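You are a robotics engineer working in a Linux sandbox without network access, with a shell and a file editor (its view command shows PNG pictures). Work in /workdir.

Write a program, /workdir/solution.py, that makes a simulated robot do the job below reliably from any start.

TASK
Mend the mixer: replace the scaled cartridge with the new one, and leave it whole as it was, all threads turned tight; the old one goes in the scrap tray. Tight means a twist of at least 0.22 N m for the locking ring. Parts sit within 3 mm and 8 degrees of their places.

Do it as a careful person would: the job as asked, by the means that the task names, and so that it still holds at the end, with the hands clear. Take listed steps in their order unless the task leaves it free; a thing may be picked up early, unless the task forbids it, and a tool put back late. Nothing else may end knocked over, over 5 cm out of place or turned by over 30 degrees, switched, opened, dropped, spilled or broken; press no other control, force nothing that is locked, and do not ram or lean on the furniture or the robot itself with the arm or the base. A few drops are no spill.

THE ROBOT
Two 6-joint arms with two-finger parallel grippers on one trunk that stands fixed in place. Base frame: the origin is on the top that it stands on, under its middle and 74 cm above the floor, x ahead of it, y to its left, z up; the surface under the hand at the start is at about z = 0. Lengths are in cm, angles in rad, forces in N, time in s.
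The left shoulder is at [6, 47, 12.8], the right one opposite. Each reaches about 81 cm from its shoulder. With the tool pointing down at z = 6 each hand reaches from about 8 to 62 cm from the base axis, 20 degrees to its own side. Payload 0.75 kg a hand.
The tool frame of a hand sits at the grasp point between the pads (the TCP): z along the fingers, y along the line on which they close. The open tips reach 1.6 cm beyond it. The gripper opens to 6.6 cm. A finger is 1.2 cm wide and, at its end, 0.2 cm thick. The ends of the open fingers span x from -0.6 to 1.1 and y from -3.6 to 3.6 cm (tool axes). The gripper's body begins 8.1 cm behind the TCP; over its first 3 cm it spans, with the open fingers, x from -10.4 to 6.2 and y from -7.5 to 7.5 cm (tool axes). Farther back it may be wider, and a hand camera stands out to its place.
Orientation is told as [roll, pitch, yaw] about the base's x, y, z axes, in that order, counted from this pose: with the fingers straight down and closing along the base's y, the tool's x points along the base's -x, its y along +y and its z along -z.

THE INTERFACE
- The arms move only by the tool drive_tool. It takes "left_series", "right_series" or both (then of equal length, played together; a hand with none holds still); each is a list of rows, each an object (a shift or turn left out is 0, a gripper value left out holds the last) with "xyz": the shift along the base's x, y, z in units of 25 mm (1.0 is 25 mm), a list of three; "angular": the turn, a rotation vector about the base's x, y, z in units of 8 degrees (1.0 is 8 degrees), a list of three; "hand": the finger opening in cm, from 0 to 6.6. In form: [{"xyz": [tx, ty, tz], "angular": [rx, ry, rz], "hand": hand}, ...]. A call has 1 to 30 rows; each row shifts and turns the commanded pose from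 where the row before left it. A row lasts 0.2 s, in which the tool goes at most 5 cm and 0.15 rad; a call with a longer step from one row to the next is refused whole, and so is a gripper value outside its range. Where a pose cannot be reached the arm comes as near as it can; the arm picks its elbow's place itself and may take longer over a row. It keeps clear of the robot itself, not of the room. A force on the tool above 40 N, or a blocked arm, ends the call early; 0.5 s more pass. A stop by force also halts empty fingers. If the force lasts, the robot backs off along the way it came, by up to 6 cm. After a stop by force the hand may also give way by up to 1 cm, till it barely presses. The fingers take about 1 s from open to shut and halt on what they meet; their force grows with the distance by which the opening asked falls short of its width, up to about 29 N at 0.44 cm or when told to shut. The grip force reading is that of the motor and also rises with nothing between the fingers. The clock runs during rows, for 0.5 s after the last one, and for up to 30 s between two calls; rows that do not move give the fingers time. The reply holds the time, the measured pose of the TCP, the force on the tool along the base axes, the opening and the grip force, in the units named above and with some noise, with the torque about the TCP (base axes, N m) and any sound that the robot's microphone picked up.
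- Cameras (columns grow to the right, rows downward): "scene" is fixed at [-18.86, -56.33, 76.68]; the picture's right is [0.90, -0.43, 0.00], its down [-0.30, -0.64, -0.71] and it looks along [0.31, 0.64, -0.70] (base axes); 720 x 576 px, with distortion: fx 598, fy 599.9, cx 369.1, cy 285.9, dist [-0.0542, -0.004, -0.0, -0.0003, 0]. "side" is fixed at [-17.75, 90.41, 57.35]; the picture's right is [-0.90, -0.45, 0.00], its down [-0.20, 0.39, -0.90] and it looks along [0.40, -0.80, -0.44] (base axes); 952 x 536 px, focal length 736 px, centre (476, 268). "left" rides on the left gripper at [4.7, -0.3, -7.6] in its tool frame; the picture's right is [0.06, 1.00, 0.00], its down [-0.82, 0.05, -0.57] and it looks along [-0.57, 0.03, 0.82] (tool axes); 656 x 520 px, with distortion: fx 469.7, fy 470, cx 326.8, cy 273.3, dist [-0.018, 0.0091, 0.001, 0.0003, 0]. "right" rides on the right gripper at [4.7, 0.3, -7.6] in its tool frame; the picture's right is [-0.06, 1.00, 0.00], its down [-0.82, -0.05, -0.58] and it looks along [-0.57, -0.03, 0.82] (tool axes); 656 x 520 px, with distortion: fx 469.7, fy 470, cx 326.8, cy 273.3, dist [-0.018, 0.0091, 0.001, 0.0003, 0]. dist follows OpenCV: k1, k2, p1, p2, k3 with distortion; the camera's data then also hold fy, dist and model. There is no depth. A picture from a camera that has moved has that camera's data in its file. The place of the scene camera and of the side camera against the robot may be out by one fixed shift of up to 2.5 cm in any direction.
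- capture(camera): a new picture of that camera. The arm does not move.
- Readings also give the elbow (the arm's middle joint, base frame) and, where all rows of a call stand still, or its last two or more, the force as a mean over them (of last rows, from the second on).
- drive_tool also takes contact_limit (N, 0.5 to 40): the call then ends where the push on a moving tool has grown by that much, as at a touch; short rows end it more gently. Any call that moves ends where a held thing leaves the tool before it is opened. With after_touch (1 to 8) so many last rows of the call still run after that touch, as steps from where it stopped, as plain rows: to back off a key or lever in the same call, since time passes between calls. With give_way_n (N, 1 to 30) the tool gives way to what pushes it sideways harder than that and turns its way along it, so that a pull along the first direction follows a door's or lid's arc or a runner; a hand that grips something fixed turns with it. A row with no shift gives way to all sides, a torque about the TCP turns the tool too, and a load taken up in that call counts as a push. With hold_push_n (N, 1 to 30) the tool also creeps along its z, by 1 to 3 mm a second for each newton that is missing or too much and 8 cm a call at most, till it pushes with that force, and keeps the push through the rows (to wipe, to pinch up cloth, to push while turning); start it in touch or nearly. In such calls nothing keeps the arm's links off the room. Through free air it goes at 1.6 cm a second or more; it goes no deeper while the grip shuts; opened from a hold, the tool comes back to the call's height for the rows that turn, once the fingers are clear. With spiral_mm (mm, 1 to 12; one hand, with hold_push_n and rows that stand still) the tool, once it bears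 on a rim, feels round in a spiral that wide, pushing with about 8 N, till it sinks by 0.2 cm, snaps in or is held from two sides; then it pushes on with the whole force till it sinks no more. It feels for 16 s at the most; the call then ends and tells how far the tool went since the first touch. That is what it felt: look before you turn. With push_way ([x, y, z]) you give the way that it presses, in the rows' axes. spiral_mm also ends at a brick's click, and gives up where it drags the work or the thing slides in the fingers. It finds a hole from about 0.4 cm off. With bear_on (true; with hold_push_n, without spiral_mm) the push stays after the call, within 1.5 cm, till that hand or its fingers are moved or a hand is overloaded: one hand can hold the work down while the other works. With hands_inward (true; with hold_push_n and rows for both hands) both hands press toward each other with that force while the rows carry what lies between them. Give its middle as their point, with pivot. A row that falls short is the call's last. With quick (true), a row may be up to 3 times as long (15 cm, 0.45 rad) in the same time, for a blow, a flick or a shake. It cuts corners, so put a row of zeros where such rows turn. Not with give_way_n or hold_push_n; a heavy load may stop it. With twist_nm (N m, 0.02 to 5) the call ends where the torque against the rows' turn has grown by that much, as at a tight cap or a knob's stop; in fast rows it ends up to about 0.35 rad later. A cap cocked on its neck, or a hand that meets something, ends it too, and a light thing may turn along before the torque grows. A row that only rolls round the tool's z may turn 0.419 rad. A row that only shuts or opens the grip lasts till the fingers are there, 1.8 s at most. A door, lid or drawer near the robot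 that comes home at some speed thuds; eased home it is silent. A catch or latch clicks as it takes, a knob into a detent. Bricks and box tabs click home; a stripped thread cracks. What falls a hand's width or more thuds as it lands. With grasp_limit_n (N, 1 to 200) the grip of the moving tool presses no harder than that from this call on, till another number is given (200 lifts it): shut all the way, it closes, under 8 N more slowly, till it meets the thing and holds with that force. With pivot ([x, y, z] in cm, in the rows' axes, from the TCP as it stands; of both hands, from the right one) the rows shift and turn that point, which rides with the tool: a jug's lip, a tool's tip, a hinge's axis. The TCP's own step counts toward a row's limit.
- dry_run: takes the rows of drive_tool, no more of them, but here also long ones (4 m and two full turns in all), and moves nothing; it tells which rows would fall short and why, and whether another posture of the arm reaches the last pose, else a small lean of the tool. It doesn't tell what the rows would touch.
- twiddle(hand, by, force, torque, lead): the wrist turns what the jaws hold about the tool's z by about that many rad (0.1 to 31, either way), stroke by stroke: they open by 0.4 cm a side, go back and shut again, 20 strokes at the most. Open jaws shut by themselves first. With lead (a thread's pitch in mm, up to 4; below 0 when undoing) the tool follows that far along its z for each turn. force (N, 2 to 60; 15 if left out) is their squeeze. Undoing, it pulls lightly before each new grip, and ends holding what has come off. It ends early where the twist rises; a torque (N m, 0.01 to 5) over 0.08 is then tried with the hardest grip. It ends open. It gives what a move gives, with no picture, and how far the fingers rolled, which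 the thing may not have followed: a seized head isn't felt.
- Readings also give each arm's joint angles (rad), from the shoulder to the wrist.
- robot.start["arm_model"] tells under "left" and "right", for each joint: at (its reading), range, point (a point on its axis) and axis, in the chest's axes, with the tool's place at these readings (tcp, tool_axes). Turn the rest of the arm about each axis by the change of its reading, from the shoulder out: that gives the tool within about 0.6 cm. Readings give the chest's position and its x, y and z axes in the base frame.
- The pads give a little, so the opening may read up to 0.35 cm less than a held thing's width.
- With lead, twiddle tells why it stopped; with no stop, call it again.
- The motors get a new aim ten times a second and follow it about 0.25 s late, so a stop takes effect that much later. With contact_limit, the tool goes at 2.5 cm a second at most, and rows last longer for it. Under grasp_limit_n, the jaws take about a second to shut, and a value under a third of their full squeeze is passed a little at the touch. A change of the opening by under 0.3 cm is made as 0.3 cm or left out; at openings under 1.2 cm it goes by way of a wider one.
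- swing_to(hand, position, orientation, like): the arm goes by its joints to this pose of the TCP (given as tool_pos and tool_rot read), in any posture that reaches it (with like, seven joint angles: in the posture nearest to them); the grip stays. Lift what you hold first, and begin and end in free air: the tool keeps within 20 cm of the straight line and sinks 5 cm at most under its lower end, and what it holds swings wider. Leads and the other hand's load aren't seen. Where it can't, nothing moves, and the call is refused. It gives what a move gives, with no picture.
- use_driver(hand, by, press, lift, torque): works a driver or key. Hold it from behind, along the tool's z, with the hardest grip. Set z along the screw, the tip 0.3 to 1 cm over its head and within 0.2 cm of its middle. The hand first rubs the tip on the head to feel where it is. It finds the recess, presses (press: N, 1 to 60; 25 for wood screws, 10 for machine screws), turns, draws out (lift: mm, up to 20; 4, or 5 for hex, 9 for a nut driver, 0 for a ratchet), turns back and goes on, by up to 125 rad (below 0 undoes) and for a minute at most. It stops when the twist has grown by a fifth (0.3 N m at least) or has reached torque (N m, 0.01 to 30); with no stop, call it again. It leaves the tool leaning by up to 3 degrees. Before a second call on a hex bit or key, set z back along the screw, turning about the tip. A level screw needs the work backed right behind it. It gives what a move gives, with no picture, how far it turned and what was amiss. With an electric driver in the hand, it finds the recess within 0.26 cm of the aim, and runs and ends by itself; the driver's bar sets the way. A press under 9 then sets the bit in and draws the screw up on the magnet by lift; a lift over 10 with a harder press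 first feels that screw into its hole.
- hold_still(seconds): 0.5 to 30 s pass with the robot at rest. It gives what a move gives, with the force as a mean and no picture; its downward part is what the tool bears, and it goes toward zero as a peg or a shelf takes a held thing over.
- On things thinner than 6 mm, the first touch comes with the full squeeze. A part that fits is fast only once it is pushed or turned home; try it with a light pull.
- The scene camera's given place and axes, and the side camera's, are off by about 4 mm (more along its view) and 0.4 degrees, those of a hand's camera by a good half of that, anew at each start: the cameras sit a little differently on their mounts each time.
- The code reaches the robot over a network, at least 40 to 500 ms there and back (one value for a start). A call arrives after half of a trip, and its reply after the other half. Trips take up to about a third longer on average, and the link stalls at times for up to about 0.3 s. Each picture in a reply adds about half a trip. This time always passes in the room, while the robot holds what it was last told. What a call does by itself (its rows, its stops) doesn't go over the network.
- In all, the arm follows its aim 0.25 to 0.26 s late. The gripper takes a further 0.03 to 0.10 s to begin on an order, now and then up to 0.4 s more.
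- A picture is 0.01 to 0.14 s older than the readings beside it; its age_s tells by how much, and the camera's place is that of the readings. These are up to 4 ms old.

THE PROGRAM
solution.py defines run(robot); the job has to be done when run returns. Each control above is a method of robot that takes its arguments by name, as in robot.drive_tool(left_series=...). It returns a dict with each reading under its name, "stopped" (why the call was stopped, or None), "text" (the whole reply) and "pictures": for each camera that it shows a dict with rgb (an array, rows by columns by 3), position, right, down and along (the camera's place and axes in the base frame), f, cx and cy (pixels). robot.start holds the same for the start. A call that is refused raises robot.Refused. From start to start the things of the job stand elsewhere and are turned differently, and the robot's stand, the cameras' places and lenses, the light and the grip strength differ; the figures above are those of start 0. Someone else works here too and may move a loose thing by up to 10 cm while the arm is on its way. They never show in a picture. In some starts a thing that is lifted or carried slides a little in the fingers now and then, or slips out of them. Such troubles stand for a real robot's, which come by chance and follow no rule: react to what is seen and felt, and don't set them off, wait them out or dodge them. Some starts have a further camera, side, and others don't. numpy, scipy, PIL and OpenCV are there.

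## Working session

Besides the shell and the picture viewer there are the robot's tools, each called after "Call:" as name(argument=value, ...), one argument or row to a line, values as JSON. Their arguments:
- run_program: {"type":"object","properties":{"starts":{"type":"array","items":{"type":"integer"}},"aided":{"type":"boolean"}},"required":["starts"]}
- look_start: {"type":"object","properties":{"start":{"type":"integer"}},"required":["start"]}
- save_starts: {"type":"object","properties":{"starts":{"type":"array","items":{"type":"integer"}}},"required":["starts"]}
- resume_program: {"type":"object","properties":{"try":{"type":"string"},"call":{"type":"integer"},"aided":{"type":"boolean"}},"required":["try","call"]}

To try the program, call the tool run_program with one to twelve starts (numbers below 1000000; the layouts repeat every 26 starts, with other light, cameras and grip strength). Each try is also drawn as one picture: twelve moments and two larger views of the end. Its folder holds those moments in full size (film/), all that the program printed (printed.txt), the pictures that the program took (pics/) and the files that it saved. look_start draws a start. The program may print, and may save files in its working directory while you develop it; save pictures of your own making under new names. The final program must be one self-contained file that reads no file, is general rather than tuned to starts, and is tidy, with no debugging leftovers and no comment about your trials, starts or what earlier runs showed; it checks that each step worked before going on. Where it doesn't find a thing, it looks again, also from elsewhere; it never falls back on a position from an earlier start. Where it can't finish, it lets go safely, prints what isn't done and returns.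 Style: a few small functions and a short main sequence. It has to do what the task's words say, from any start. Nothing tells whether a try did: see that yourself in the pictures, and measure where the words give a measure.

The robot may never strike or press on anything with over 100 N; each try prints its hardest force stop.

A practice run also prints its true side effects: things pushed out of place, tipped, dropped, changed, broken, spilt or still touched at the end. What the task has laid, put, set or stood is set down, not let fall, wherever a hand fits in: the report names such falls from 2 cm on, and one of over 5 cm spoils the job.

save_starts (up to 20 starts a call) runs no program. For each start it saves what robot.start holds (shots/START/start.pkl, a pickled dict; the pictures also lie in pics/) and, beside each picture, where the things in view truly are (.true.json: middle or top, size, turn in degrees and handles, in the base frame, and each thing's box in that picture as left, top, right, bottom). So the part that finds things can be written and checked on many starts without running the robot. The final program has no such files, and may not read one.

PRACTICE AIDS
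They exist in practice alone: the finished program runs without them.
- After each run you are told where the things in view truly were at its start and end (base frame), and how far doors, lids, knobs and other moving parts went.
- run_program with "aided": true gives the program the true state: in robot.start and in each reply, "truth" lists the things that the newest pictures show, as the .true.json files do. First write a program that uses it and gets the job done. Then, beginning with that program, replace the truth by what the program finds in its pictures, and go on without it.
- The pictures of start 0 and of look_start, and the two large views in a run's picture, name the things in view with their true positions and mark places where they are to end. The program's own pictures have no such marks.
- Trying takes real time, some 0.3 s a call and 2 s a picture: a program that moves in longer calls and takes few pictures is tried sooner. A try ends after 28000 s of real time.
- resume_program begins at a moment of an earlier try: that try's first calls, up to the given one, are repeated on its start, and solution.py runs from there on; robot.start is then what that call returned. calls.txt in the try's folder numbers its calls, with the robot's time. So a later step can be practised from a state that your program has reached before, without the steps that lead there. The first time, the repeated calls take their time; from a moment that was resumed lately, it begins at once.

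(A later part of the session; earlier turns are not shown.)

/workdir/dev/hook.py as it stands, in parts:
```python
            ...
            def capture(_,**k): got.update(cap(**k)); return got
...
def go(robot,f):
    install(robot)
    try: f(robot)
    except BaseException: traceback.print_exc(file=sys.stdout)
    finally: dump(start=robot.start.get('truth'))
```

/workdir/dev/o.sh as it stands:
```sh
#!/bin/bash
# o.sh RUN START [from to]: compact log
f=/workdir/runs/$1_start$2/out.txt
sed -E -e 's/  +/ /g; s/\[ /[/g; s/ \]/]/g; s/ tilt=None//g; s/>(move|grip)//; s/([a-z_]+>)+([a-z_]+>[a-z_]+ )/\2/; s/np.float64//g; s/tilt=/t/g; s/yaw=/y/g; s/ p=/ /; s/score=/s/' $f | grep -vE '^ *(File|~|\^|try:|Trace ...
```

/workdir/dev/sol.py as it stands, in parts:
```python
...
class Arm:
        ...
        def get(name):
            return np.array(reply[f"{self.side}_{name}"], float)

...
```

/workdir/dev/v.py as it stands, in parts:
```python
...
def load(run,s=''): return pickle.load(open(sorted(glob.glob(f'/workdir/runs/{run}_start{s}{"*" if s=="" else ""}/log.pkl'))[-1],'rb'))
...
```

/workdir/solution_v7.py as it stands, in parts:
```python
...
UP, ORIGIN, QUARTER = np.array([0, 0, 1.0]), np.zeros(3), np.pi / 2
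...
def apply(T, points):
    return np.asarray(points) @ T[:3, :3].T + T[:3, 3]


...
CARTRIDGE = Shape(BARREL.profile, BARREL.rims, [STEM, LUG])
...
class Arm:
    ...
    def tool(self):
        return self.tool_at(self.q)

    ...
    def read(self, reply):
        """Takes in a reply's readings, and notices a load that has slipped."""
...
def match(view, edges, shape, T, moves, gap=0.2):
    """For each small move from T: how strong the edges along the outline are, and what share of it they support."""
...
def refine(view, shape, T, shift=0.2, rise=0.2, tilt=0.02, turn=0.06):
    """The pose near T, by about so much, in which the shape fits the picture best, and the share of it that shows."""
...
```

View /workdir/out/a.png

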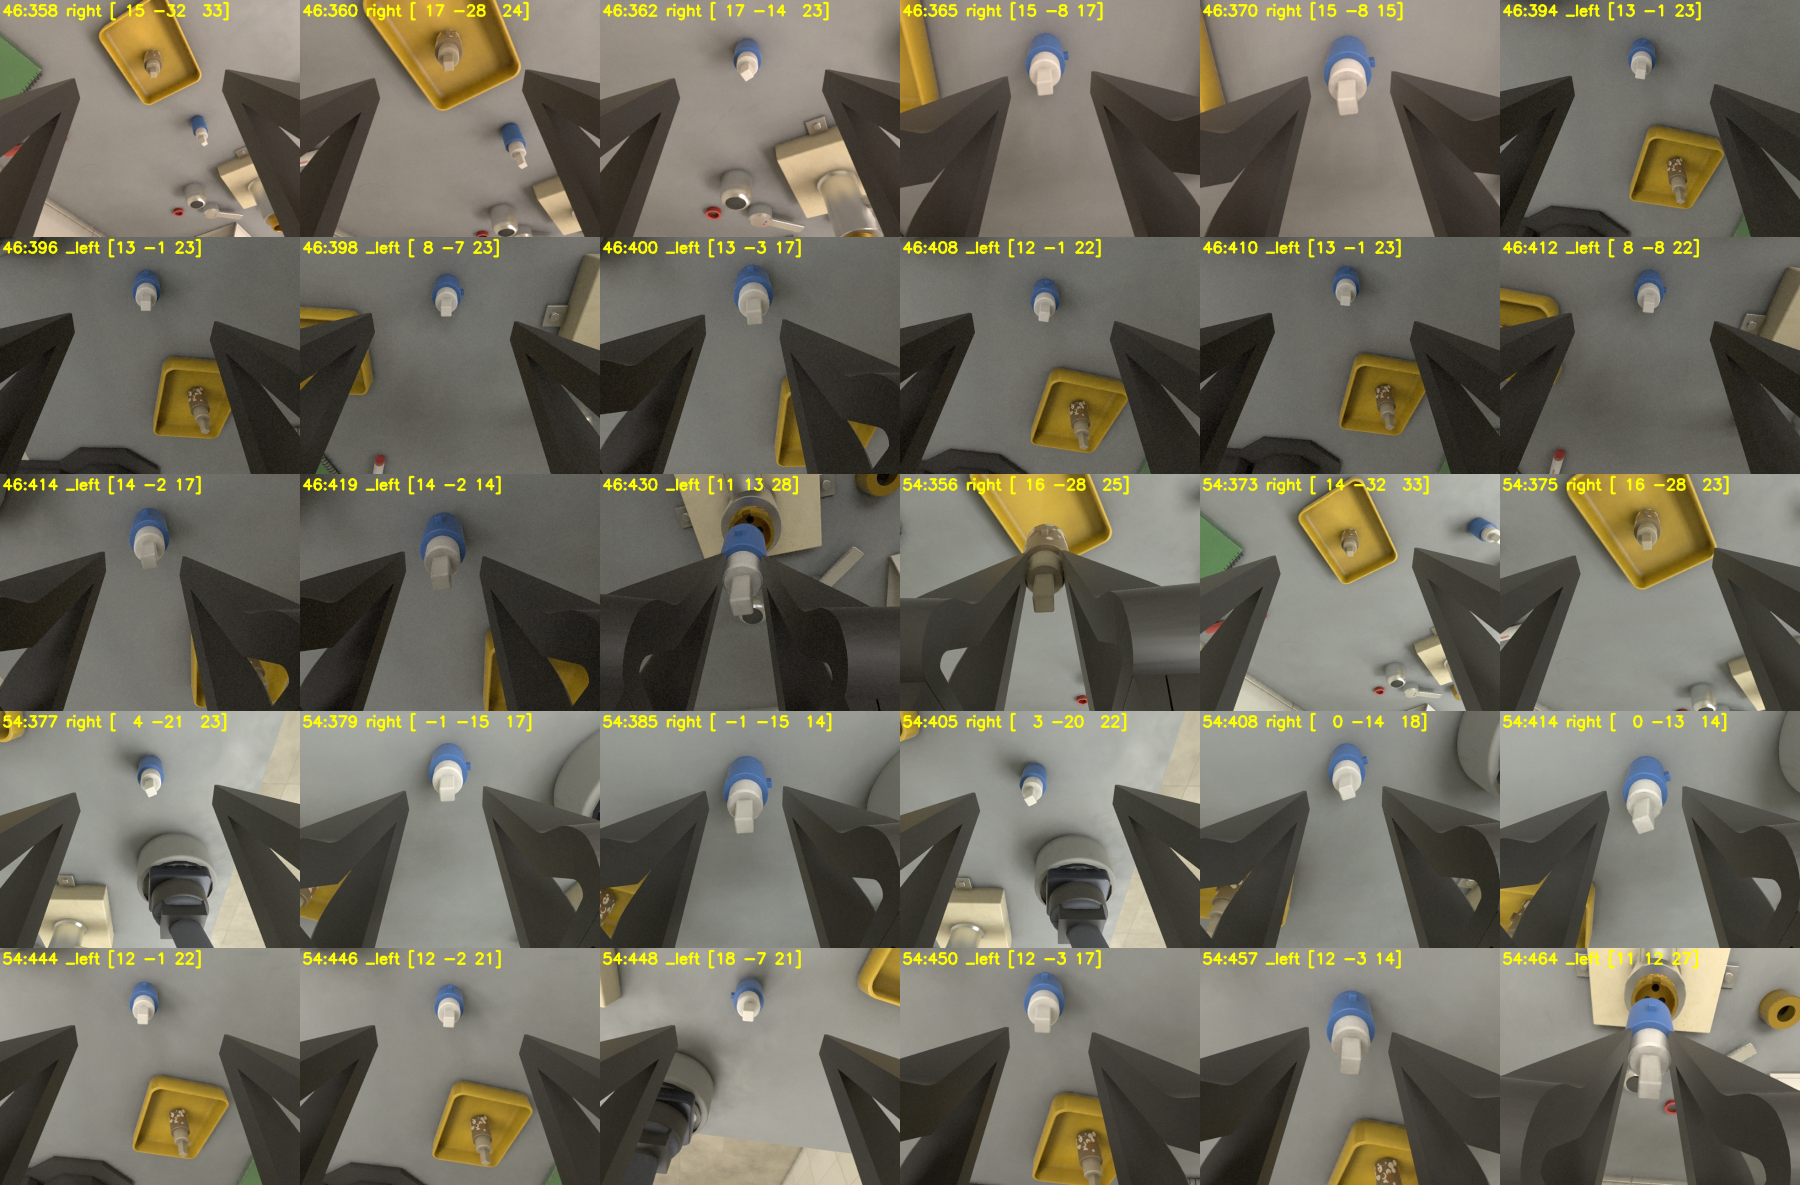

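```bash
cd /workdir && cat > solution.py <<'EOF'
import sys; sys.path.insert(0,'/workdir/dev')
import hook, sol
def run(robot): hook.go(robot, sol.run)
EOF
python3 - <<'EOF'
import glob,re,numpy as np
lag=[]
for f in sorted(glob.glob('/workdir/runs/04[126]_*/out.txt')+glob.glob('/workdir/runs/03[12]_*/out.txt')):
    seq=[];z=None
    for l in open(f):
        m=re.match(r'#(\d+) ([lr]) \d+ (\S+) p=\[([^\]]*)\] tilt=\[([^\]]*)\]',l)
        if 'VIEW' in l and l.split()[3].endswith('reach_for'): seq.append(z)
        if m:
            z=(np.array(m[4].split(),float),np.abs(np.array(m[5].split(),float)).max(),m[1],m[2])
            if 'reach_for>close_on' in m[3]:
                if len(seq)==2 and z[1]<5: lag.append((round(seq[1][0][2]-z[0][2]-1.5,2),round(seq[0][0][2]-z[0][2]-4,2),f.split('/')[-2],seq[1][2],z[3],z[0].round(1)))
                seq=[]
            if 'travel' in m[3]: seq=[]
lag.sort(key=lambda x:-x[0]); print(len(lag),np.percentile([l[0] for l in lag],[1,50,90,99]))
for l in lag[:12]: print(l)
EOF
```

```text
707 [-0.18   0.09   0.28   0.607]
(np.float64(0.78), np.float64(-0.18), '046_start213', '331', 'l', array([ -8.8, -18.2,   4.9]))
(np.float64(0.76), np.float64(0.78), '031_start33', '447', 'l', array([13.3, -4.3,  1.7]))
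(np.float64(0.76), np.float64(1.09), '042_start114', '357', 'l', array([ -7.1, -14.6,   4.8]))
(np.float64(0.71), np.float64(0.11), '032_start53', '344', 'l', array([ -6.7, -16.9,   5. ]))
(np.float64(0.7), np.float64(0.48), '041_start127', '317', 'l', array([  3.1, -17.4,   5.1]))
(np.float64(0.67), np.float64(0.32), '031_start27', '341', 'l', array([ -6.9, -16.8,   4.7]))
(np.float64(0.67), np.float64(0.25), '032_start52', '339', 'l', array([  8. , -10. ,   5.2]))
(np.float64(0.61), np.float64(0.74), '041_start103', '373', 'l', array([ 17.2, -13.1,   4.8]))
(np.float64(0.56), np.float64(-0.02), '031_start18', '296', 'r', array([ -4.8, -12.3,   5.1]))
(np.float64(0.55), np.float64(1.61), '042_start136', '438', 'r', array([ 17.7, -13. ,   2. ]))
(np.float64(0.53), np.float64(0.53), '042_start105', '343', 'l', array([ -6.8, -16.4,   4.8]))
(np.float64(0.48), np.float64(0.8), '031_start33', '303', 'r', array([16.1, -1.8,  4.9]))
```

Call:
run_program(
  starts=[46,54],
  aided=true,
)

```text
start 46: the program ran to its end; ended at 966 s after 633 calls; force stops 0; side effects: none; picture: runs/048_start46/film.png
truly, at the start (base frame, cm): new cartridge middle [20.1, -7.9, 3.3], turned -170.0 degrees; mixer shroud middle [16.0, 12.0, 13.0], turned -90.0 degrees; mixer handle middle [13.0, 12.0, 16.5], turned -90.0 degrees; scrap top [20.0, -23.0, 0.4], turned -94.0 degrees; notebook middle [47.0, -36.0, 0.7], turned -82.0 degrees; mixer leaflet middle [34.1, 50.0, 13.3], turned -85.0 degrees; scrap tray middle [20.0, -23.0, 1.4], turned -94.0 degrees
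truly, at the end (base frame, cm): new cartridge middle [15.8, 12.0, 13.5], turned -89.0 degrees; mixer shroud middle [16.0, 12.0, 13.0], turned -90.0 degrees; mixer handle middle [13.0, 12.0, 16.5], turned -90.0 degrees; scaled cartridge middle [20.1, -23.0, 3.7], turned -30.0 degrees; scrap top [20.0, -23.0, 0.4], turned -94.0 degrees; scrap tray middle [20.0, -23.0, 1.4], turned -94.0 degrees; mixer leaflet middle [34.1, 50.0, 13.3], turned -85.0 degrees; notebook middle [47.0, -36.0, 0.7], turned -82.0 degrees

start 54: the program ran to its end; ended at 1054 s after 637 calls; force stops 0; side effects: none; picture: runs/048_start54/film.png
truly, at the start (base frame, cm): new cartridge middle [3.5, -13.3, 3.3], turned -155.0 degrees; mixer shroud middle [16.0, 12.0, 13.0], turned -90.0 degrees; mixer handle middle [13.0, 12.0, 16.5], turned -90.0 degrees; scrap top [20.0, -23.0, 0.4], turned -94.0 degrees; notebook middle [47.0, -36.0, 0.7], turned -82.0 degrees; mixer leaflet middle [36.4, 51.8, 13.3], turned -85.0 degrees; scrap tray middle [20.0, -23.0, 1.4], turned -94.0 degrees
truly, at the end (base frame, cm): new cartridge middle [15.9, 12.0, 13.5], turned -90.0 degrees; mixer shroud middle [16.0, 12.0, 13.0], turned -90.0 degrees; mixer handle middle [13.0, 12.0, 16.5], turned -90.0 degrees; scaled cartridge middle [20.1, -22.3, 3.7], turned -22.0 degrees; scrap top [20.0, -23.0, 0.4], turned -94.0 degrees; scrap tray middle [20.0, -23.0, 1.4], turned -94.0 degrees; mixer leaflet middle [36.4, 51.8, 13.3], turned -85.0 degrees; notebook middle [47.0, -36.0, 0.7], turned -82.0 degrees
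```

```bash
cd /workdir && cp solution_v7.py solution.py; grep -h "^Once more" runs/048_*/out.txt; W=210 dev/o.sh 048 46 366 395; echo ======; W=210 dev/o.sh 048 54 348 385;  sed -n '352,380p' runs/047_start54/calls.txt | tr '\n' ';'
```

```text
#366 VIEW 55 take>reach_for 
 refine v55 [-2.93 -19.39 -0.03] y179.1 t[0.1 -0.] up=1.0 s0.81
#367 l 598 descend>steer [-2.97 -18.99 8.75] t[-0.1 0.5] y178 F=[-1.6 8.2 -0.2] Tz=-0.1 w=3.6 
#368 l 599 steer>push [-2.95 -19.08 8.23] t[-0.2 1.] y178 F=[-3.5 15.4 -3.3] Tz=-0.09 w=3.6 
#369 l 600 descend>steer [-2.79 -19.68 8.03] t[0.2 -0.6] y179 F=[0.6 -3.4 1.9] Tz=-0.13 w=3.6 
#370 l 601 steer>push [-2.83 -19.44 6.88] t[0.1 -0.2] y179 F=[0.9 -6.7 2.3] Tz=-0.06 w=3.6 
#371 l 602 steer>push [-2.82 -19.43 6.65] t[0.2 -0.3] y179 F=[1.1 -6.9 1.8] Tz=-0.02 w=3.6 
#372 VIEW 56 take>reach_for 
 refine v56 [-2.96 -19.38 -0.04] y178.2 t[0.3 0.1] up=1.0 s0.84
#373 l 603 descend>steer [-2.96 -19.04 5.78] t[-0.2 0.5] y178 F=[0.9 -9.1 1.6] Tz=0.07 w=3.6 
#374 l 604 steer>push [-2.96 -19.02 5.77] t[-0.2 0.5] y178 F=[-1.5 9.4 -1.6] Tz=0.09 w=3.6 
#375 l 605 steer>push [-2.95 -19.18 5.38] t[-0.2 0.4] y178 F=[-3.3 13.4 0.1] Tz=0.13 w=3.6 
#376 l 606 steer>push [-2.91 -19.29 5.12] t[-0.2 0.5] y178 F=[-2.9 13.8 -1.4] Tz=0.08 w=3.6 
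#377 l 607 reach_for>close_on [-2.98 -19.46 5.08] t[-0.5 0.1] y178 F=[-1.2 7.2 1.5] Tz=0.06 w=1.65 T: new [-2.85 -19.6 0.] y-180 t0
#378 l 608 refit>take [-3.02 -19.17 7.59] t[-0.7 1.7] y178 F=[-0.6 1.1 -4.1] Tz=-0.05 w=1.65 foot=[-3.02 -18.95 2.47] T: new [-2.95 -19.3 2.5] y-180 t2
#379 l 615 put_on>travel [0.28 -0.2 22.67] t[0.2 -1.3] y-1 F=[3.2 -8.9 2.4] Tz=-0.09 w=1.63 foot=[0.22 -0.4 17.55] T: new [0.15 -0.3 17.5] y1 t1
#380 l 616 put_on>travel [0.32 -0.23 20.12] t[0.3 -1.9] y-0 F=[1.5 -5.8 1.6] Tz=-0.09 w=1.63 foot=[0.28 -0.48 15.] T: new [0.25 -0.39 15.] y2 t2
#381 VIEW 57 put_on>check_hold T: new [0.25 -0.39 14.9] y2 t2
 refine v57 [0.33 -0.55 14.8] y-0.1 t[-0.3 2.] up=1.0 s0.82
#382 l 617 descend>steer [0.22 0.17 19.77] t[0.2 -0.8] y0 F=[1.9 -2.1 2.1] Tz=-0.08 w=1.63 foot=[0.23 0. 14.52] T: new [0.15 0.11 14.6] y2 t1
#383 l 618 steer>push [0.08 0.24 19.03] t[0.3 -0.6] y-0 F=[1.6 -0.5 2.2] Tz=-0.11 w=1.63 foot=[0.11 0.08 13.78] T: new [-0.05 0.11 13.9] y2 t1
#384 l 619 steer>push [0.07 0.18 18.45] t[0.3 -0.8] y-0 F=[0.5 0.5 2.9] Tz=-0.05 w=1.63 foot=[0.1 0.01 13.2] T: new [-0.05 0.11 13.3] y2 t1
#385 l 620 steer>push [0. 0.17 17.76] t[0.3 -0.8] y-0 F=[1.5 -0.3 2.5] Tz=-0.04 w=1.63 foot=[0.03 -0. 12.51] T: new [-0.05 0.11 12.6] y2 t1
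#386 l 621 lower>push [0.03 0.12 17.59] t[0.3 -0.8] y-0 F=[0.3 -0.4 3.4] Tz=-0.03 w=1.63 foot=[0.05 -0.05 12.34] T: new [-0.05 0.01 12.5] y2 t1
#387 l 622 lower>push [-0.02 0.12 17.38] t[0.3 -0.8] y-0 F=[1.1 0. 4.2] Tz=0.0 w=1.63 foot=[0.01 -0.05 12.13] T: new [-0.15 0.01 12.2] y2 t1
#388 l 622 lower>push [0.01 0.12 17.15] t[0.4 -0.7] y-0 F=[0.8 -0.4 2.2] Tz=-0.01 w=1.63 foot=[0.05 -0.04 11.9] T: new [-0.05 0.01 12.] y2 t1
#389 l 623 lower>push [0.02 0.11 16.98] t[0.4 -0.7] y-0 F=[1.4 0.1 2.5] Tz=0.03 w=1.63 foot=[0.05 -0.05 11.73] T: new [-0.05 0.01 11.8] y2 t1
#390 l 624 lower>push [-0.01 0.14 16.83] t[0.4 -0.7] y-0 F=[0.8 0. 3.2] Tz=0.0 w=1.63 foot=[0.03 -0.02 11.58] T: new [-0.05 0.01 11.7] y2 t1
#391 l 625 lower>push [-0.01 0.16 16.58] t[0.5 -0.8] y-0 F=[1.1 -0.9 2.4] Tz=0.06 w=1.63 foot=[0.03 -0.01 11.33] T: new [-0.05 0.01 11.4] y2 t1
#392 l 626 lower>push [-0. 0.17 16.47] t[0.5 -0.8] y-0 F=[1. -2. 3.6] Tz=0.02 w=1.63 foot=[0.04 0. 11.22] T: new [-0.05 0.01 11.3] y2 t1
#393 l 627 lower>push [-0.02 0.14 16.26] t[0.5 -0.8] y-0 F=[1.5 -0.8 3.2] Tz=0.08 w=1.63 foot=[0.03 -0.03 11.01] T: new [-0.05 0.01 11.1] y2 t1
#394 l 628 lower>push [-0.01 0.15 16.09] t[0.5 -0.8] y-0 F=[1.3 -0.5 2.3] Tz=0.05 w=1.63 foot=[0.03 -0.02 10.84] T: new [-0.05 0.01 10.9] y2 t1
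#395 l 629 lower>push [-0.01 0.15 15.87] t[0.4 -0.8] y-0 F=[1.9 0.4 3.9] Tz=0.09 w=1.63 foot=[0.04 -0.02 10.62] T: new [-0.05 0.01 10.7] y2 t1
======
#348 r 608 set_down>let_go [-2.94 -19.53 5.09] t[-1. 0.1] y-1 F=[-0.6 3.2 1.9] Tz=0.01 w=3.65 T: new [-2.8 -19.55 0.] y-89 t0
#349 r 610 set_down>let_go [-3.06 -20.07 7.77] t[-1.4 -1.4] y-1 F=[0.6 0.5 -4.] Tz=0.03 w=3.65 
#350 r 616 park>travel [-0.11 -41.23 30.44] t[0.3 0.1] y91 F=[-1.5 0.6 -4.4] Tz=-0.11 w=3.65 
#351 l 621 look_from>travel [-2.42 -17.78 15.14] t[-0.1 -0.6] y-83 F=[0.7 -4.7 2.9] Tz=-0.13 w=6.57 
#352 VIEW 54 look_at>look_from 
 locate rtridge v54 [-2.84 -19.53 -0.01] y88.9 t[-0.1 0.2] up=1.0 s0.91
#353 l 625 look_from>travel [-2.87 -18.38 14.51] t[0.2 0.3] y-90 F=[-0.7 16.4 -4.4] Tz=0.1 w=6.57 
#354 VIEW 55 look_at>look_from 
 locate rtridge v55 [-2.83 -19.5 0.02] y94.9 t[-0.1 0.3] up=1.0 s0.93
 lug None
#355 l 631 look_from>travel [-4.05 -19.79 12.93] t[-0.1 -0.2] y-2 F=[-0.7 16.8 -4.1] Tz=-0.09 w=6.57 
#356 VIEW 56 look_at>look_from 
 locate rtridge v56 [-2.8 -19.5 -0.03] y173.6 t[-0.1 -0.] up=1.0 s0.94
 lug -96.35814086077085
 best_grasp [0. 0.]
#357 l 638 reach_for>travel [-3.07 -19.64 8.68] t[-0.2 0.4] y-96 F=[1.4 -10.5 2.4] Tz=0.12 w=3.65 
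#358 VIEW 57 take>reach_for 
 refine v57 [-2.8 -19.52 -0.03] y-88.9 t[-0.1 0.4] up=1.0 s0.92
#359 l 640 descend>steer [-2.89 -19.79 8.32] t[0.1 -0.2] y-90 F=[0.2 -8.1 1.9] Tz=-0.06 w=3.65 
#360 l 641 steer>push [-2.82 -19.51 6.9] t[0.1 0.3] y-89 F=[1. -10.8 0.2] Tz=-0.06 w=3.65 
#361 l 642 steer>push [-2.81 -19.56 6.83] t[0.1 0.2] y-89 F=[0.3 -9.7 1.9] Tz=-0.07 w=3.65 
#362 VIEW 58 take>reach_for 
 refine v58 [-2.78 -19.55 -0.05] y-88.2 t[-0.3 0.6] up=1.0 s0.90
#363 l 644 steer>push [-2.78 -19.7 6.65] t[0.2 -0.3] y-89 F=[0.5 -5.5 2.3] Tz=-0.07 w=3.65 
#364 l 645 steer>push [-2.78 -19.52 5.53] t[0.2 -0.2] y-89 F=[0.5 -6.2 1.7] Tz=-0.08 w=3.65 
#365 l 646 steer>push [-2.79 -19.46 5.16] t[0.2 -0.2] y-89 F=[0.5 -5.1 1.] Tz=-0.04 w=3.65 
#366 l 647 reach_for>close_on [-2.82 -19.43 5.01] t[0.1 -0.2] y-89 F=[-0.7 -9.2 4.1] Tz=-0.07 w=1.63 
#367 l 648 refit>take [-2.86 -19.09 7.43] t[-0.2 1.5] y-89 F=[1. -0.5 -4.8] Tz=-0.07 w=1.63 foot=[-2.84 -19.05 2.36] T: new [-2.8 -19.15 2.4] y-89 t2
#368 l 652 put_on>travel [-0.06 -0.01 19.84] t[0.4 -2.2] y-1 F=[0.4 -4.7 2.1] Tz=-0.09 w=1.63 foot=[0.08 -0.17 14.79] T: new [0.15 -0. 14.8] y-1 t2
#369 VIEW 59 put_on>check_hold T: new [0.05 -0. 14.7] y-1 t2
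 refine v59 [0.21 -0.1 14.59] y-1.4 t[-0.1 2.2] up=1.0 s0.84
#370 l 654 descend>steer [-0.19 0.25 19.15] t[-0.4 -0.3] y0 F=[-2.4 7.4 -2.7] Tz=-0.12 w=1.63 foot=[0.09 0.31 13.97] T: new [-0.05 0.3 14.1] y0 t1
#371 l 655 steer>push [-0.14 0.08 18.93] t[-0.3 -0.3] y1 F=[-0.5 5.7 -1.2] Tz=-0.12 w=1.63 foot=[0.14 0.14 13.75] T: new [-0.05 0.1 13.9] y1 t1
#372 l 656 steer>push [-0.11 -0.17 18.55] t[-0.2 -0.9] y1 F=[0.8 -1.2 2.2] Tz=-0.13 w=1.63 foot=[0.18 -0.17 13.37] T: new [0.05 -0.2 13.5] y1 t1
#373 l 657 steer>push [-0.27 -0.06 17.71] t[-0.2 -0.8] y1 F=[1.1 -1.5 2.6] Tz=-0.09 w=1.63 foot=[0.03 -0.05 12.53] T: new [-0.05 0. 12.7] y1 t1
#374 l 658 lower>push [-0.26 -0.05 17.53] t[-0.2 -0.9] y1 F=[0.7 -0.8 3.6] Tz=-0.08 w=1.63 foot=[0.04 -0.05 12.35] T: new [-0.05 -0.1 12.5] y1 t1
#375 l 659 lower>push [-0.29 -0.13 17.38] t[-0.2 -1.] y0 F=[1.5 -1.1 3.4] Tz=-0.08 w=1.63 foot=[0.01 -0.14 12.2] T: new [-0.15 -0.1 12.4] y1 t1
#376 l 660 lower>push [-0.24 -0.11 17.3] t[-0.1 -0.9] y0 F=[0.2 -0.8 8.5] Tz=-0.05 w=1.63 foot=[0.06 -0.11 12.12] T: new [-0.15 -0.1 12.3] y1 t1
#377 l 661 lower>push [-0.19 -0.04 17.21] t[-0.1 -0.8] y1 F=[1.3 0.1 9.6] Tz=-0.01 w=1.63 foot=[0.12 -0.03 12.03] T: new [-0.05 0. 12.2] y1 t1
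#378 l 662 goes_home>roll [-0.18 0.01 16.87] t[-0.1 -0.8] y-3 F=[0. 0.9 2.7] Tz=0.08 w=1.63 foot=[0.13 -0. 11.69] T: new [-0.05 -0.01 11.9] y-3 t1
#379 l 663 lower>push [-0.18 0. 16.71] t[-0.1 -0.8] y-3 F=[0.6 -0.8 3.5] Tz=0.07 w=1.63 foot=[0.13 -0.01 11.53] T: new [-0.05 -0.01 11.7] y-3 t1
#380 l 664 lower>push [-0.16 -0.01 16.54] t[-0.1 -0.8] y-3 F=[1. 0.6 3.5] Tz=-0.01 w=1.63 foot=[0.15 -0.02 11.36] T: new [-0.05 -0.01 11.5] y-3 t1
#381 l 665 lower>push [-0.2 -0.01 16.24] t[-0.1 -0.8] y-3 F=[1.7 0.7 2.9] Tz=0.02 w=1.63 foot=[0.11 -0.02 11.06] T: new [-0.05 -0.01 11.2] y-3 t1
#382 l 666 lower>push [-0.17 -0.01 16.07] t[-0.1 -0.8] y-3 F=[0.9 0.9 3.9] Tz=0.05 w=1.63 foot=[0.14 -0.02 10.89] T: new [-0.05 -0.01 11.1] y-3 t1
#383 l 667 lower>push [-0.19 -0.02 15.89] t[-0.1 -0.8] y-3 F=[0.7 0. 3.9] Tz=0.04 w=1.63 foot=[0.12 -0.03 10.71] T: new [-0.05 -0.01 10.9] y-3 t1
#384 l 668 lower>push [-0.2 0.01 15.71] t[-0.1 -0.8] y-3 F=[0.9 1.3 3.6] Tz=0.06 w=1.63 foot=[0.11 0. 10.53] T: new [-0.05 -0.01 10.7] y-3 t1
#385 l 669 lower>push [-0.17 -0.03 15.45] t[-0.2 -0.6] y-3 F=[-0.2 1.7 4.1] Tz=0.08 w=1.63 foot=[0.13 -0.02 10.27] T: new [-0.05 -0.01 10.4] y-3 t1
352 616.8 s drive_tool;353 617.8 s drive_tool;354 618.8 s drive_tool;355 619.8 s drive_tool;356 621.1 s drive_tool;357 622.7 s drive_tool;358 623.7 s drive_tool;359 624.7 s drive_tool;360 625.7 s drive_tool;361 630.3 s drive_tool;362 630.6 s capture;363 638.1 s drive_tool;364 638.4 s capture;365 639.8 s drive_tool;366 640.8 s drive_tool;367 641.8 s drive_tool;368 642.8 s drive_tool;369 643.9 s drive_tool;370 644.2 s capture;371 645.6 s drive_tool;372 646.5 s drive_tool;373 647.6 s drive_tool;374 648.8 s drive_tool;375 649.9 s drive_tool;376 651.0 s drive_tool;377 651.9 s drive_tool;378 653.0 s drive_tool;379 654.5 s drive_tool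;380 655.7 s drive_tool;
```

```bash
cd /workdir && sed -n '371,394p' runs/047_start54/calls.txt | tr '\n' ';'; grep -h "descend.*out of reach" runs/03[12]_*/out.txt runs/04[68]_*/out.txt | wc -l; cat > solution.py <<'EOF'
def run(robot):
    print(robot.start["text"][:900])
    print([ (t['name'],t['centre'],t['yaw']) for t in robot.capture(camera="right").get("truth",[]) if 'new' in t['name']])
EOF
```

```text
371 645.6 s drive_tool;372 646.5 s drive_tool;373 647.6 s drive_tool;374 648.8 s drive_tool;375 649.9 s drive_tool;376 651.0 s drive_tool;377 651.9 s drive_tool;378 653.0 s drive_tool;379 654.5 s drive_tool;380 655.7 s drive_tool;381 658.6 s drive_tool;382 659.6 s drive_tool;383 660.5 s drive_tool;384 661.5 s drive_tool;385 662.6 s drive_tool;386 663.6 s drive_tool;387 664.6 s drive_tool;388 665.6 s drive_tool;389 666.6 s drive_tool;390 667.7 s drive_tool;391 668.7 s drive_tool;392 669.7 s drive_tool;393 670.7 s drive_tool;394 671.7 s drive_tool;0
```

Call:
resume_program(
  try="047_start54",
  call=379,
  aided=true,
)

```text
start 54: the program ran to its end; ended at 655 s after 1 calls; force stops 0; side effects: mx new is still touched; picture: runs/049_start54/film.png
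truly, at the start (base frame, cm): new cartridge middle [3.5, -13.3, 3.3], turned -155.0 degrees; mixer shroud middle [16.0, 12.0, 13.0], turned -90.0 degrees; mixer handle middle [13.0, 12.0, 16.5], turned -90.0 degrees; scrap top [20.0, -23.0, 0.4], turned -94.0 degrees; notebook middle [47.0, -36.0, 0.7], turned -82.0 degrees; mixer leaflet middle [36.4, 51.8, 13.3], turned -85.0 degrees; scrap tray middle [20.0, -23.0, 1.4], turned -94.0 degrees
truly, at the end (base frame, cm): new cartridge middle [4.8, -12.1, 3.3], turned -160.0 degrees; heat limiter middle [37.0, 16.6, 0.5], turned -89.0 degrees; locking ring middle [18.9, 27.0, 1.4], turned 43.0 degrees; mixer shroud middle [29.5, 10.5, 2.2], turned -90.0 degrees; mixer handle middle [27.4, 21.9, 1.2], turned -135.0 degrees; scaled cartridge middle [20.2, -22.7, 3.7], turned -30.0 degrees; scrap top [20.0, -23.0, 0.4], turned -94.0 degrees; scrap tray middle [20.0, -23.0, 1.4], turned -94.0 degrees; mixer leaflet middle [36.4, 51.8, 13.3], turned -85.0 degrees
t: 654.5
left_tool_pos: [16.06, 29.22, 30.94]
left_tool_rot: [0.04, -0.056, -1.625]
left_wrist_force: [0.0, 0.1, 0.0]
left_mean force: [-0.29, -0.32, 0.42]
left_torque: [0.03, 0.01, 0.02]
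left_gripper_width: 3.65
left_grip_force: 0.0
left_joint angles: [1.059, -0.515, 0.0, 1.78, -0.003, 1.808, -0.565]
left_elbow: [1.3, 55.4, 41.81]
right_tool_pos: [4.18, -12.37, 5.6]
right_tool_rot: [0.039, 0.017, 0.222]
right_wrist_force: [0.1, 5.6, -0.3]
right_mean force: [0.03, 4.74, 1.08]
right_torque: [-0.07, -0.07, 0.05]
right_gripper_width: 1.63
right_grip_force: 33.2
right_joint angles: [1.609, 0.101, 0.0, 2.053, 0.03, 0.955, 1.37]
right_elbow: [5.69, -38.1, 42.11]
right joints allow a turn about the tool's z of: [1.571, -4.363]
chest position: [-0.01, -0.01, 12.8]
chest axes: [[1.0, 0.0, 0.0], [0.0, 1.0, 0.0], [0.0, 0.0, 1.0]]
[('new cartridge', [4.8, -12.1, 3.3], -160.0)]
```

```bash
cd /workdir && sed -n '332,362p' runs/047_start54/calls.txt | tr '\n' ';'; cat > solution.py <<'EOF'
def run(robot):
    print([l for l in robot.start["text"].split("\n") if l.startswith(("right_tool","right_grip","right_wrist")) or "reach" in l or "stop" in l])
    print([ (t['name'],t['centre'],t['yaw']) for t in robot.capture(camera="right").get("truth",[]) if 'new' in t['name']])
EOF
```

```text
332 585.2 s drive_tool;333 585.5 s capture;334 592.0 s drive_tool;335 592.2 s capture;336 599.4 s drive_tool;337 599.7 s capture;338 601.1 s drive_tool;339 602.1 s drive_tool;340 603.1 s drive_tool;341 604.1 s drive_tool;342 604.5 s capture;343 605.9 s drive_tool;344 606.9 s drive_tool;345 608.0 s drive_tool;346 609.6 s drive_tool;347 611.0 s drive_tool;348 611.9 s drive_tool;349 612.9 s drive_tool;350 614.0 s drive_tool;351 615.4 s drive_tool;352 616.8 s drive_tool;353 617.8 s drive_tool;354 618.8 s drive_tool;355 619.8 s drive_tool;356 621.1 s drive_tool;357 622.7 s drive_tool;358 623.7 s drive_tool;359 624.7 s drive_tool;360 625.7 s drive_tool;361 630.3 s drive_tool;362 630.6 s capture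;
```

Call:
resume_program(
  try="047_start54",
  call=348,
  aided=true,
)

```text
start 54: the program ran to its end; ended at 613 s after 1 calls; force stops 0; side effects: none; picture: runs/050_start54/film.png
truly, at the start (base frame, cm): new cartridge middle [3.5, -13.3, 3.3], turned -155.0 degrees; mixer shroud middle [16.0, 12.0, 13.0], turned -90.0 degrees; mixer handle middle [13.0, 12.0, 16.5], turned -90.0 degrees; scrap top [20.0, -23.0, 0.4], turned -94.0 degrees; notebook middle [47.0, -36.0, 0.7], turned -82.0 degrees; mixer leaflet middle [36.4, 51.8, 13.3], turned -85.0 degrees; scrap tray middle [20.0, -23.0, 1.4], turned -94.0 degrees
truly, at the end (base frame, cm): new cartridge middle [4.8, -12.6, 3.3], turned -151.0 degrees; heat limiter middle [37.0, 16.6, 0.5], turned -89.0 degrees; locking ring middle [18.9, 27.0, 1.4], turned 43.0 degrees; mixer shroud middle [29.5, 10.5, 2.2], turned -90.0 degrees; mixer handle middle [27.4, 21.9, 1.2], turned -135.0 degrees; scaled cartridge middle [20.2, -22.7, 3.7], turned -30.0 degrees; scrap top [20.0, -23.0, 0.4], turned -94.0 degrees; scrap tray middle [20.0, -23.0, 1.4], turned -94.0 degrees; mixer leaflet middle [36.4, 51.8, 13.3], turned -85.0 degrees
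['right_tool_pos: [2.97, -14.13, 5.42]', 'right_tool_rot: [-0.014, 0.028, 0.422]', 'right_wrist_force: [0.3, -0.1, -4.5]', 'right_gripper_width: 3.61', 'right_grip_force: 0.1']
[('new cartridge', [4.8, -12.6, 3.3], -151.0)]
```

Call:
resume_program(
  try="047_start54",
  call=342,
  aided=true,
)

```text
start 54: the program ran to its end; ended at 605 s after 1 calls; force stops 0; side effects: none; picture: runs/051_start54/film.png
truly, at the start (base frame, cm): new cartridge middle [3.5, -13.3, 3.3], turned -155.0 degrees; mixer shroud middle [16.0, 12.0, 13.0], turned -90.0 degrees; mixer handle middle [13.0, 12.0, 16.5], turned -90.0 degrees; scrap top [20.0, -23.0, 0.4], turned -94.0 degrees; notebook middle [47.0, -36.0, 0.7], turned -82.0 degrees; mixer leaflet middle [36.4, 51.8, 13.3], turned -85.0 degrees; scrap tray middle [20.0, -23.0, 1.4], turned -94.0 degrees
truly, at the end (base frame, cm): new cartridge middle [3.5, -13.3, 3.3], turned -155.0 degrees; heat limiter middle [37.0, 16.6, 0.5], turned -89.0 degrees; locking ring middle [18.9, 27.0, 1.4], turned 43.0 degrees; mixer shroud middle [29.5, 10.5, 2.2], turned -90.0 degrees; mixer handle middle [27.4, 21.9, 1.2], turned -135.0 degrees; scaled cartridge middle [20.2, -22.7, 3.7], turned -30.0 degrees; scrap top [20.0, -23.0, 0.4], turned -94.0 degrees; scrap tray middle [20.0, -23.0, 1.4], turned -94.0 degrees; mixer leaflet middle [36.4, 51.8, 13.3], turned -85.0 degrees
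[]
[('new cartridge', [3.5, -13.3, 3.3], -155.0)]
```

Call:
resume_program(
  try="047_start54",
  call=345,
  aided=true,
)

```text
start 54: the program ran to its end; ended at 609 s after 1 calls; force stops 0; side effects: none; picture: runs/052_start54/film.png
truly, at the start (base frame, cm): new cartridge middle [3.5, -13.3, 3.3], turned -155.0 degrees; mixer shroud middle [16.0, 12.0, 13.0], turned -90.0 degrees; mixer handle middle [13.0, 12.0, 16.5], turned -90.0 degrees; scrap top [20.0, -23.0, 0.4], turned -94.0 degrees; notebook middle [47.0, -36.0, 0.7], turned -82.0 degrees; mixer leaflet middle [36.4, 51.8, 13.3], turned -85.0 degrees; scrap tray middle [20.0, -23.0, 1.4], turned -94.0 degrees
truly, at the end (base frame, cm): new cartridge middle [3.5, -13.3, 3.3], turned -155.0 degrees; heat limiter middle [37.0, 16.6, 0.5], turned -89.0 degrees; locking ring middle [18.9, 27.0, 1.4], turned 43.0 degrees; mixer shroud middle [29.5, 10.5, 2.2], turned -90.0 degrees; mixer handle middle [27.4, 21.9, 1.2], turned -135.0 degrees; scaled cartridge middle [20.2, -22.7, 3.7], turned -30.0 degrees; scrap top [20.0, -23.0, 0.4], turned -94.0 degrees; scrap tray middle [20.0, -23.0, 1.4], turned -94.0 degrees; mixer leaflet middle [36.4, 51.8, 13.3], turned -85.0 degrees
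['right_tool_pos: [2.99, -13.56, 5.17]', 'right_tool_rot: [0.016, 0.012, 0.415]', 'right_wrist_force: [0.5, 1.0, 3.2]', 'right_gripper_width: 3.65', 'right_grip_force: 0.1']
[('new cartridge', [3.5, -13.3, 3.3], -155.0)]
```

```bash
cd /workdir && cp solution_v7.py solution.py && cat > dev/cen.py <<'EOF'
import sys,pickle,glob,numpy as np
sys.path.insert(0,'/workdir/dev')
import hook, sol; from sol import *
np.set_printoptions(precision=2,suppress=True,linewidth=200)
R={'left':[],'right':[]}
for run in sys.argv[1:]:
  for f in sorted(glob.glob(f'/workdir/runs/{run}_start*/log.pkl')):
    d=pickle.load(open(f,'rb')); C=d['calls']
    for v in d['views']:
        if 'bin_it' in v.tag:
            c=[c for c in C if c['n']<v.n][-1]
            T,s=refine(v,CARTRIDGE,v.tool@c['held'],shift=.3,rise=.3,tilt=.03)
            neck=apply(inv(v.tool)@T,UP*4.3); R[v.arm.side].append((f.split('/')[-2],neck,apply(c['held'],UP*4.3),s))
for k,r in R.items():
    print(k,len(r))
    for x in r: print('  ',x[0],x[1],x[2],round(x[3],2))
EOF
python3 dev/cen.py 046 048 032; W=210 dev/o.sh 048 54 318 342
```

```text
left 3
   046_start213 [-0.14 -0.07  1.04] [ 0.03 -0.05  0.87] 0.84
   032_start32 [0.04 0.03 0.83] [0.03 0.01 0.83] 0.79
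   032_start35 [0.07 0.03 1.02] [0.02 0.08 0.98] 0.85
right 23
   046_start211 [0.06 0.11 0.71] [0.04 0.1  0.74] 0.76
   046_start215 [-0.06 -0.11  0.73] [-0.01  0.07  0.71] 0.82
   046_start218 [-0.04 -0.4   0.7 ] [-0.11  0.04  0.75] 0.81
   046_start219 [-0.36 -0.08  0.88] [-0.13 -0.06  0.6 ] 0.69
   046_start220 [-0.02  0.01  0.94] [-0.05 -0.02  1.05] 0.77
   046_start221 [0.   0.19 0.78] [0.01 0.1  0.77] 0.78
   046_start222 [0.1  0.01 0.72] [0.02 0.1  0.76] 0.79
   046_start223 [-0.05  0.07  1.21] [-0.03 -0.06  1.34] 0.75
   046_start224 [0.07 0.22 0.64] [0.04 0.01 0.76] 0.79
   046_start225 [0.08 0.3  1.23] [ 0.06 -0.26  1.31] 0.76
   046_start231 [ 0.07 -0.04  0.78] [0.08 0.02 0.84] 0.81
   048_start46 [0.   0.13 0.67] [ 0.1  -0.03  0.75] 0.76
   048_start54 [-0.   -0.04  1.35] [-0.   -0.14  1.44] 0.75
   032_start29 [-0.16 -0.04  0.77] [-0.16  0.04  0.75] 0.76
   032_start30 [-0.02  0.09  0.65] [-0.05  0.07  0.68] 0.77
   032_start34 [-0.04 -0.27  1.15] [-0.14 -0.06  1.26] 0.79
   032_start36 [-0.07  0.02  0.71] [-0.08  0.04  0.76] 0.84
   032_start37 [-0.29 -0.07  0.95] [-0.14  0.08  0.73] 0.77
   032_start42 [0.07 0.03 0.92] [-0.02 -0.11  1.02] 0.77
   032_start43 [0.01 0.13 0.69] [-0.03 -0.01  0.77] 0.78
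   032_start45 [-0.02 -0.12  1.47] [-0.05  0.3   1.49] 0.8
   032_start52 [-0.01 -0.21  0.73] [-0.06  0.01  0.84] 0.76
   032_start53 [0.02 0.1  0.69] [-0.03  0.05  0.85] 0.8
#318 VIEW 49 look_at>look_from 
#319 r 567 look_from>travel [3.31 -36.05 15.75] t[0.9 1.3] y60 F=[-0.7 1.3 3.5] Tz=0.01 w=6.57 
#320 VIEW 50 look_at>look_from 
 locate rtridge v50 [4.08 -34.19 0.08] y72.2 t[-0. 0.2] up=1.0 s0.84
#321 r 574 look_from>travel [-11.91 -27.79 15.17] t[-0.1 -0.1] y94 F=[0.5 1.2 2.2] Tz=-0.08 w=6.57 
#322 VIEW 51 look_at>look_from 
 locate rtridge v51 [-12.56 -25.36 0.01] y25.1 t[-0.1 -0.2] up=1.0 s0.85
 best_grasp [0. 0.]
#323 r 581 reach_for>travel [-12.24 -25.27 9.17] t[-0. 0.1] y25 F=[1.7 1.8 3.1] Tz=0.1 w=3.65 
#324 VIEW 52 take>reach_for 
 refine v52 [-12.63 -25.39 -0.02] y25.2 t[-0.5 -0.1] up=1.0 s0.88
#325 r 583 steer>push [-12.61 -25.4 8.53] t[-0.1 0.3] y25 F=[1. 0.7 2.5] Tz=0.1 w=3.65 
#326 r 584 steer>push [-12.61 -25.42 7.92] t[0. 0.3] y25 F=[0.4 0.6 2.8] Tz=0.05 w=3.65 
#327 r 585 steer>push [-12.76 -25.37 7.19] t[-0. 0.3] y25 F=[0.9 0.5 3.1] Tz=0.08 w=3.65 
#328 r 586 steer>push [-12.73 -25.45 6.69] t[-0. 0.3] y25 F=[0.9 1.2 2.8] Tz=0.04 w=3.65 
#329 VIEW 53 take>reach_for 
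 refine v53 [-12.6 -25.41 -0.] y23.1 t[-0.7 -0.1] up=1.0 s0.88
#330 r 588 descend>steer [-12.74 -25.48 6.09] t[-0. -0.2] y24 F=[0.2 1.6 3.4] Tz=0.03 w=3.65 
#331 r 588 steer>push [-12.74 -25.54 5.67] t[-0. -0.2] y24 F=[-0.3 1.1 3.2] Tz=0.0 w=3.65 
#332 r 590 steer>push [-12.75 -25.44 5.23] t[-0. -0.2] y23 F=[-1.3 2.1 2.7] Tz=0.01 w=3.65 
#333 r 591 reach_for>close_on [-12.75 -25.41 5.11] t[-0. 0.] y24 F=[-0.8 1.3 4.6] Tz=0.07 w=1.63 T: new [-12.44 -25.34 0.] y-65 t0
#334 r 592 refit>take [-12.68 -25.98 8.11] t[0.1 -1.8] y23 F=[-0.6 -0.3 -5.3] Tz=-0.06 w=1.63 foot=[-12.51 -26.14 3.] T: new [-12.44 -25.94 3.] y-65 t2
#335 r 595 set_down>travel [-3.02 -19.09 11.29] t[-0. 1.5] y1 F=[-0.4 0.8 2.5] Tz=0.09 w=1.63 foot=[-2.88 -19.02 6.18] T: new [-2.79 -19.05 6.2] y-88 t1
#336 r 596 descend>steer [-3.18 -19.38 9.91] t[-0.9 0.2] y-0 F=[-0.5 0.4 2.9] Tz=0.1 w=1.63 foot=[-3.12 -19.43 4.81] T: new [-3. -19.35 4.8] y-89 t1
#337 r 597 steer>push [-3.07 -19.43 8.77] t[-0.9 -0.1] y-0 F=[-0.4 0.9 3.2] Tz=0.04 w=1.63 foot=[-3.01 -19.5 3.66] T: new [-2.9 -19.45 3.7] y-89 t1
#338 r 598 steer>push [-3.01 -19.4 7.47] t[-1. -0.1] y-1 F=[-0.7 1.4 3.] Tz=0.01 w=1.63 foot=[-2.95 -19.47 2.36] T: new [-2.8 -19.45 2.3] y-89 t1
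#339 r 599 steer>push [-3.04 -19.45 6.13] t[-0.9 -0.] y-1 F=[-0.4 0.4 1.7] Tz=-0.06 w=1.63 foot=[-2.98 -19.52 1.02] T: new [-2.8 -19.45 1.] y-89 t1
#340 r 600 lower>push [-3.03 -19.45 5.89] t[-0.9 -0.] y-1 F=[-0.7 1.1 2.3] Tz=-0.04 w=1.63 foot=[-2.97 -19.52 0.79] T: new [-2.8 -19.45 0.8] y-89 t1
#341 r 601 lower>push [-3.02 -19.49 5.69] t[-0.9 -0.] y-1 F=[0.1 1.2 3.] Tz=-0.07 w=1.63 foot=[-2.96 -19.56 0.59] T: new [-2.8 -19.55 0.6] y-89 t1
#342 r 602 lower>push [-3.01 -19.46 5.42] t[-0.9 -0.1] y-1 F=[-0.9 0.3 2.6] Tz=-0.08 w=1.63 foot=[-2.96 -19.53 0.31] T: new [-2.8 -19.45 0.3] y-89 t1
```

```bash
cd /workdir && cmp solution.py solution_v7.py && echo same && wc -l solution.py && python3 -c "import ast;ast.parse(open('solution.py').read());print('ok')" && grep -nE "open\(|pickle|truth|\.json|imwrite|savez|np\.save|sys\.path|trial|start [0-9]" solution.py | head -30; grep -n "print(" solution.py
```

```text
same
1357 solution.py
ok
1201:            print(f"The locking ring is tightened with {peak:.2f} N m.")
1328:            print(f"Once more, as {trouble}.")
1340:            print(f"On withdrawing, {trouble}.")
1353:        print("The mixer is mended.")
1356:        print(f"Stopped, as {failure}. Not done: {undone}.")
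```

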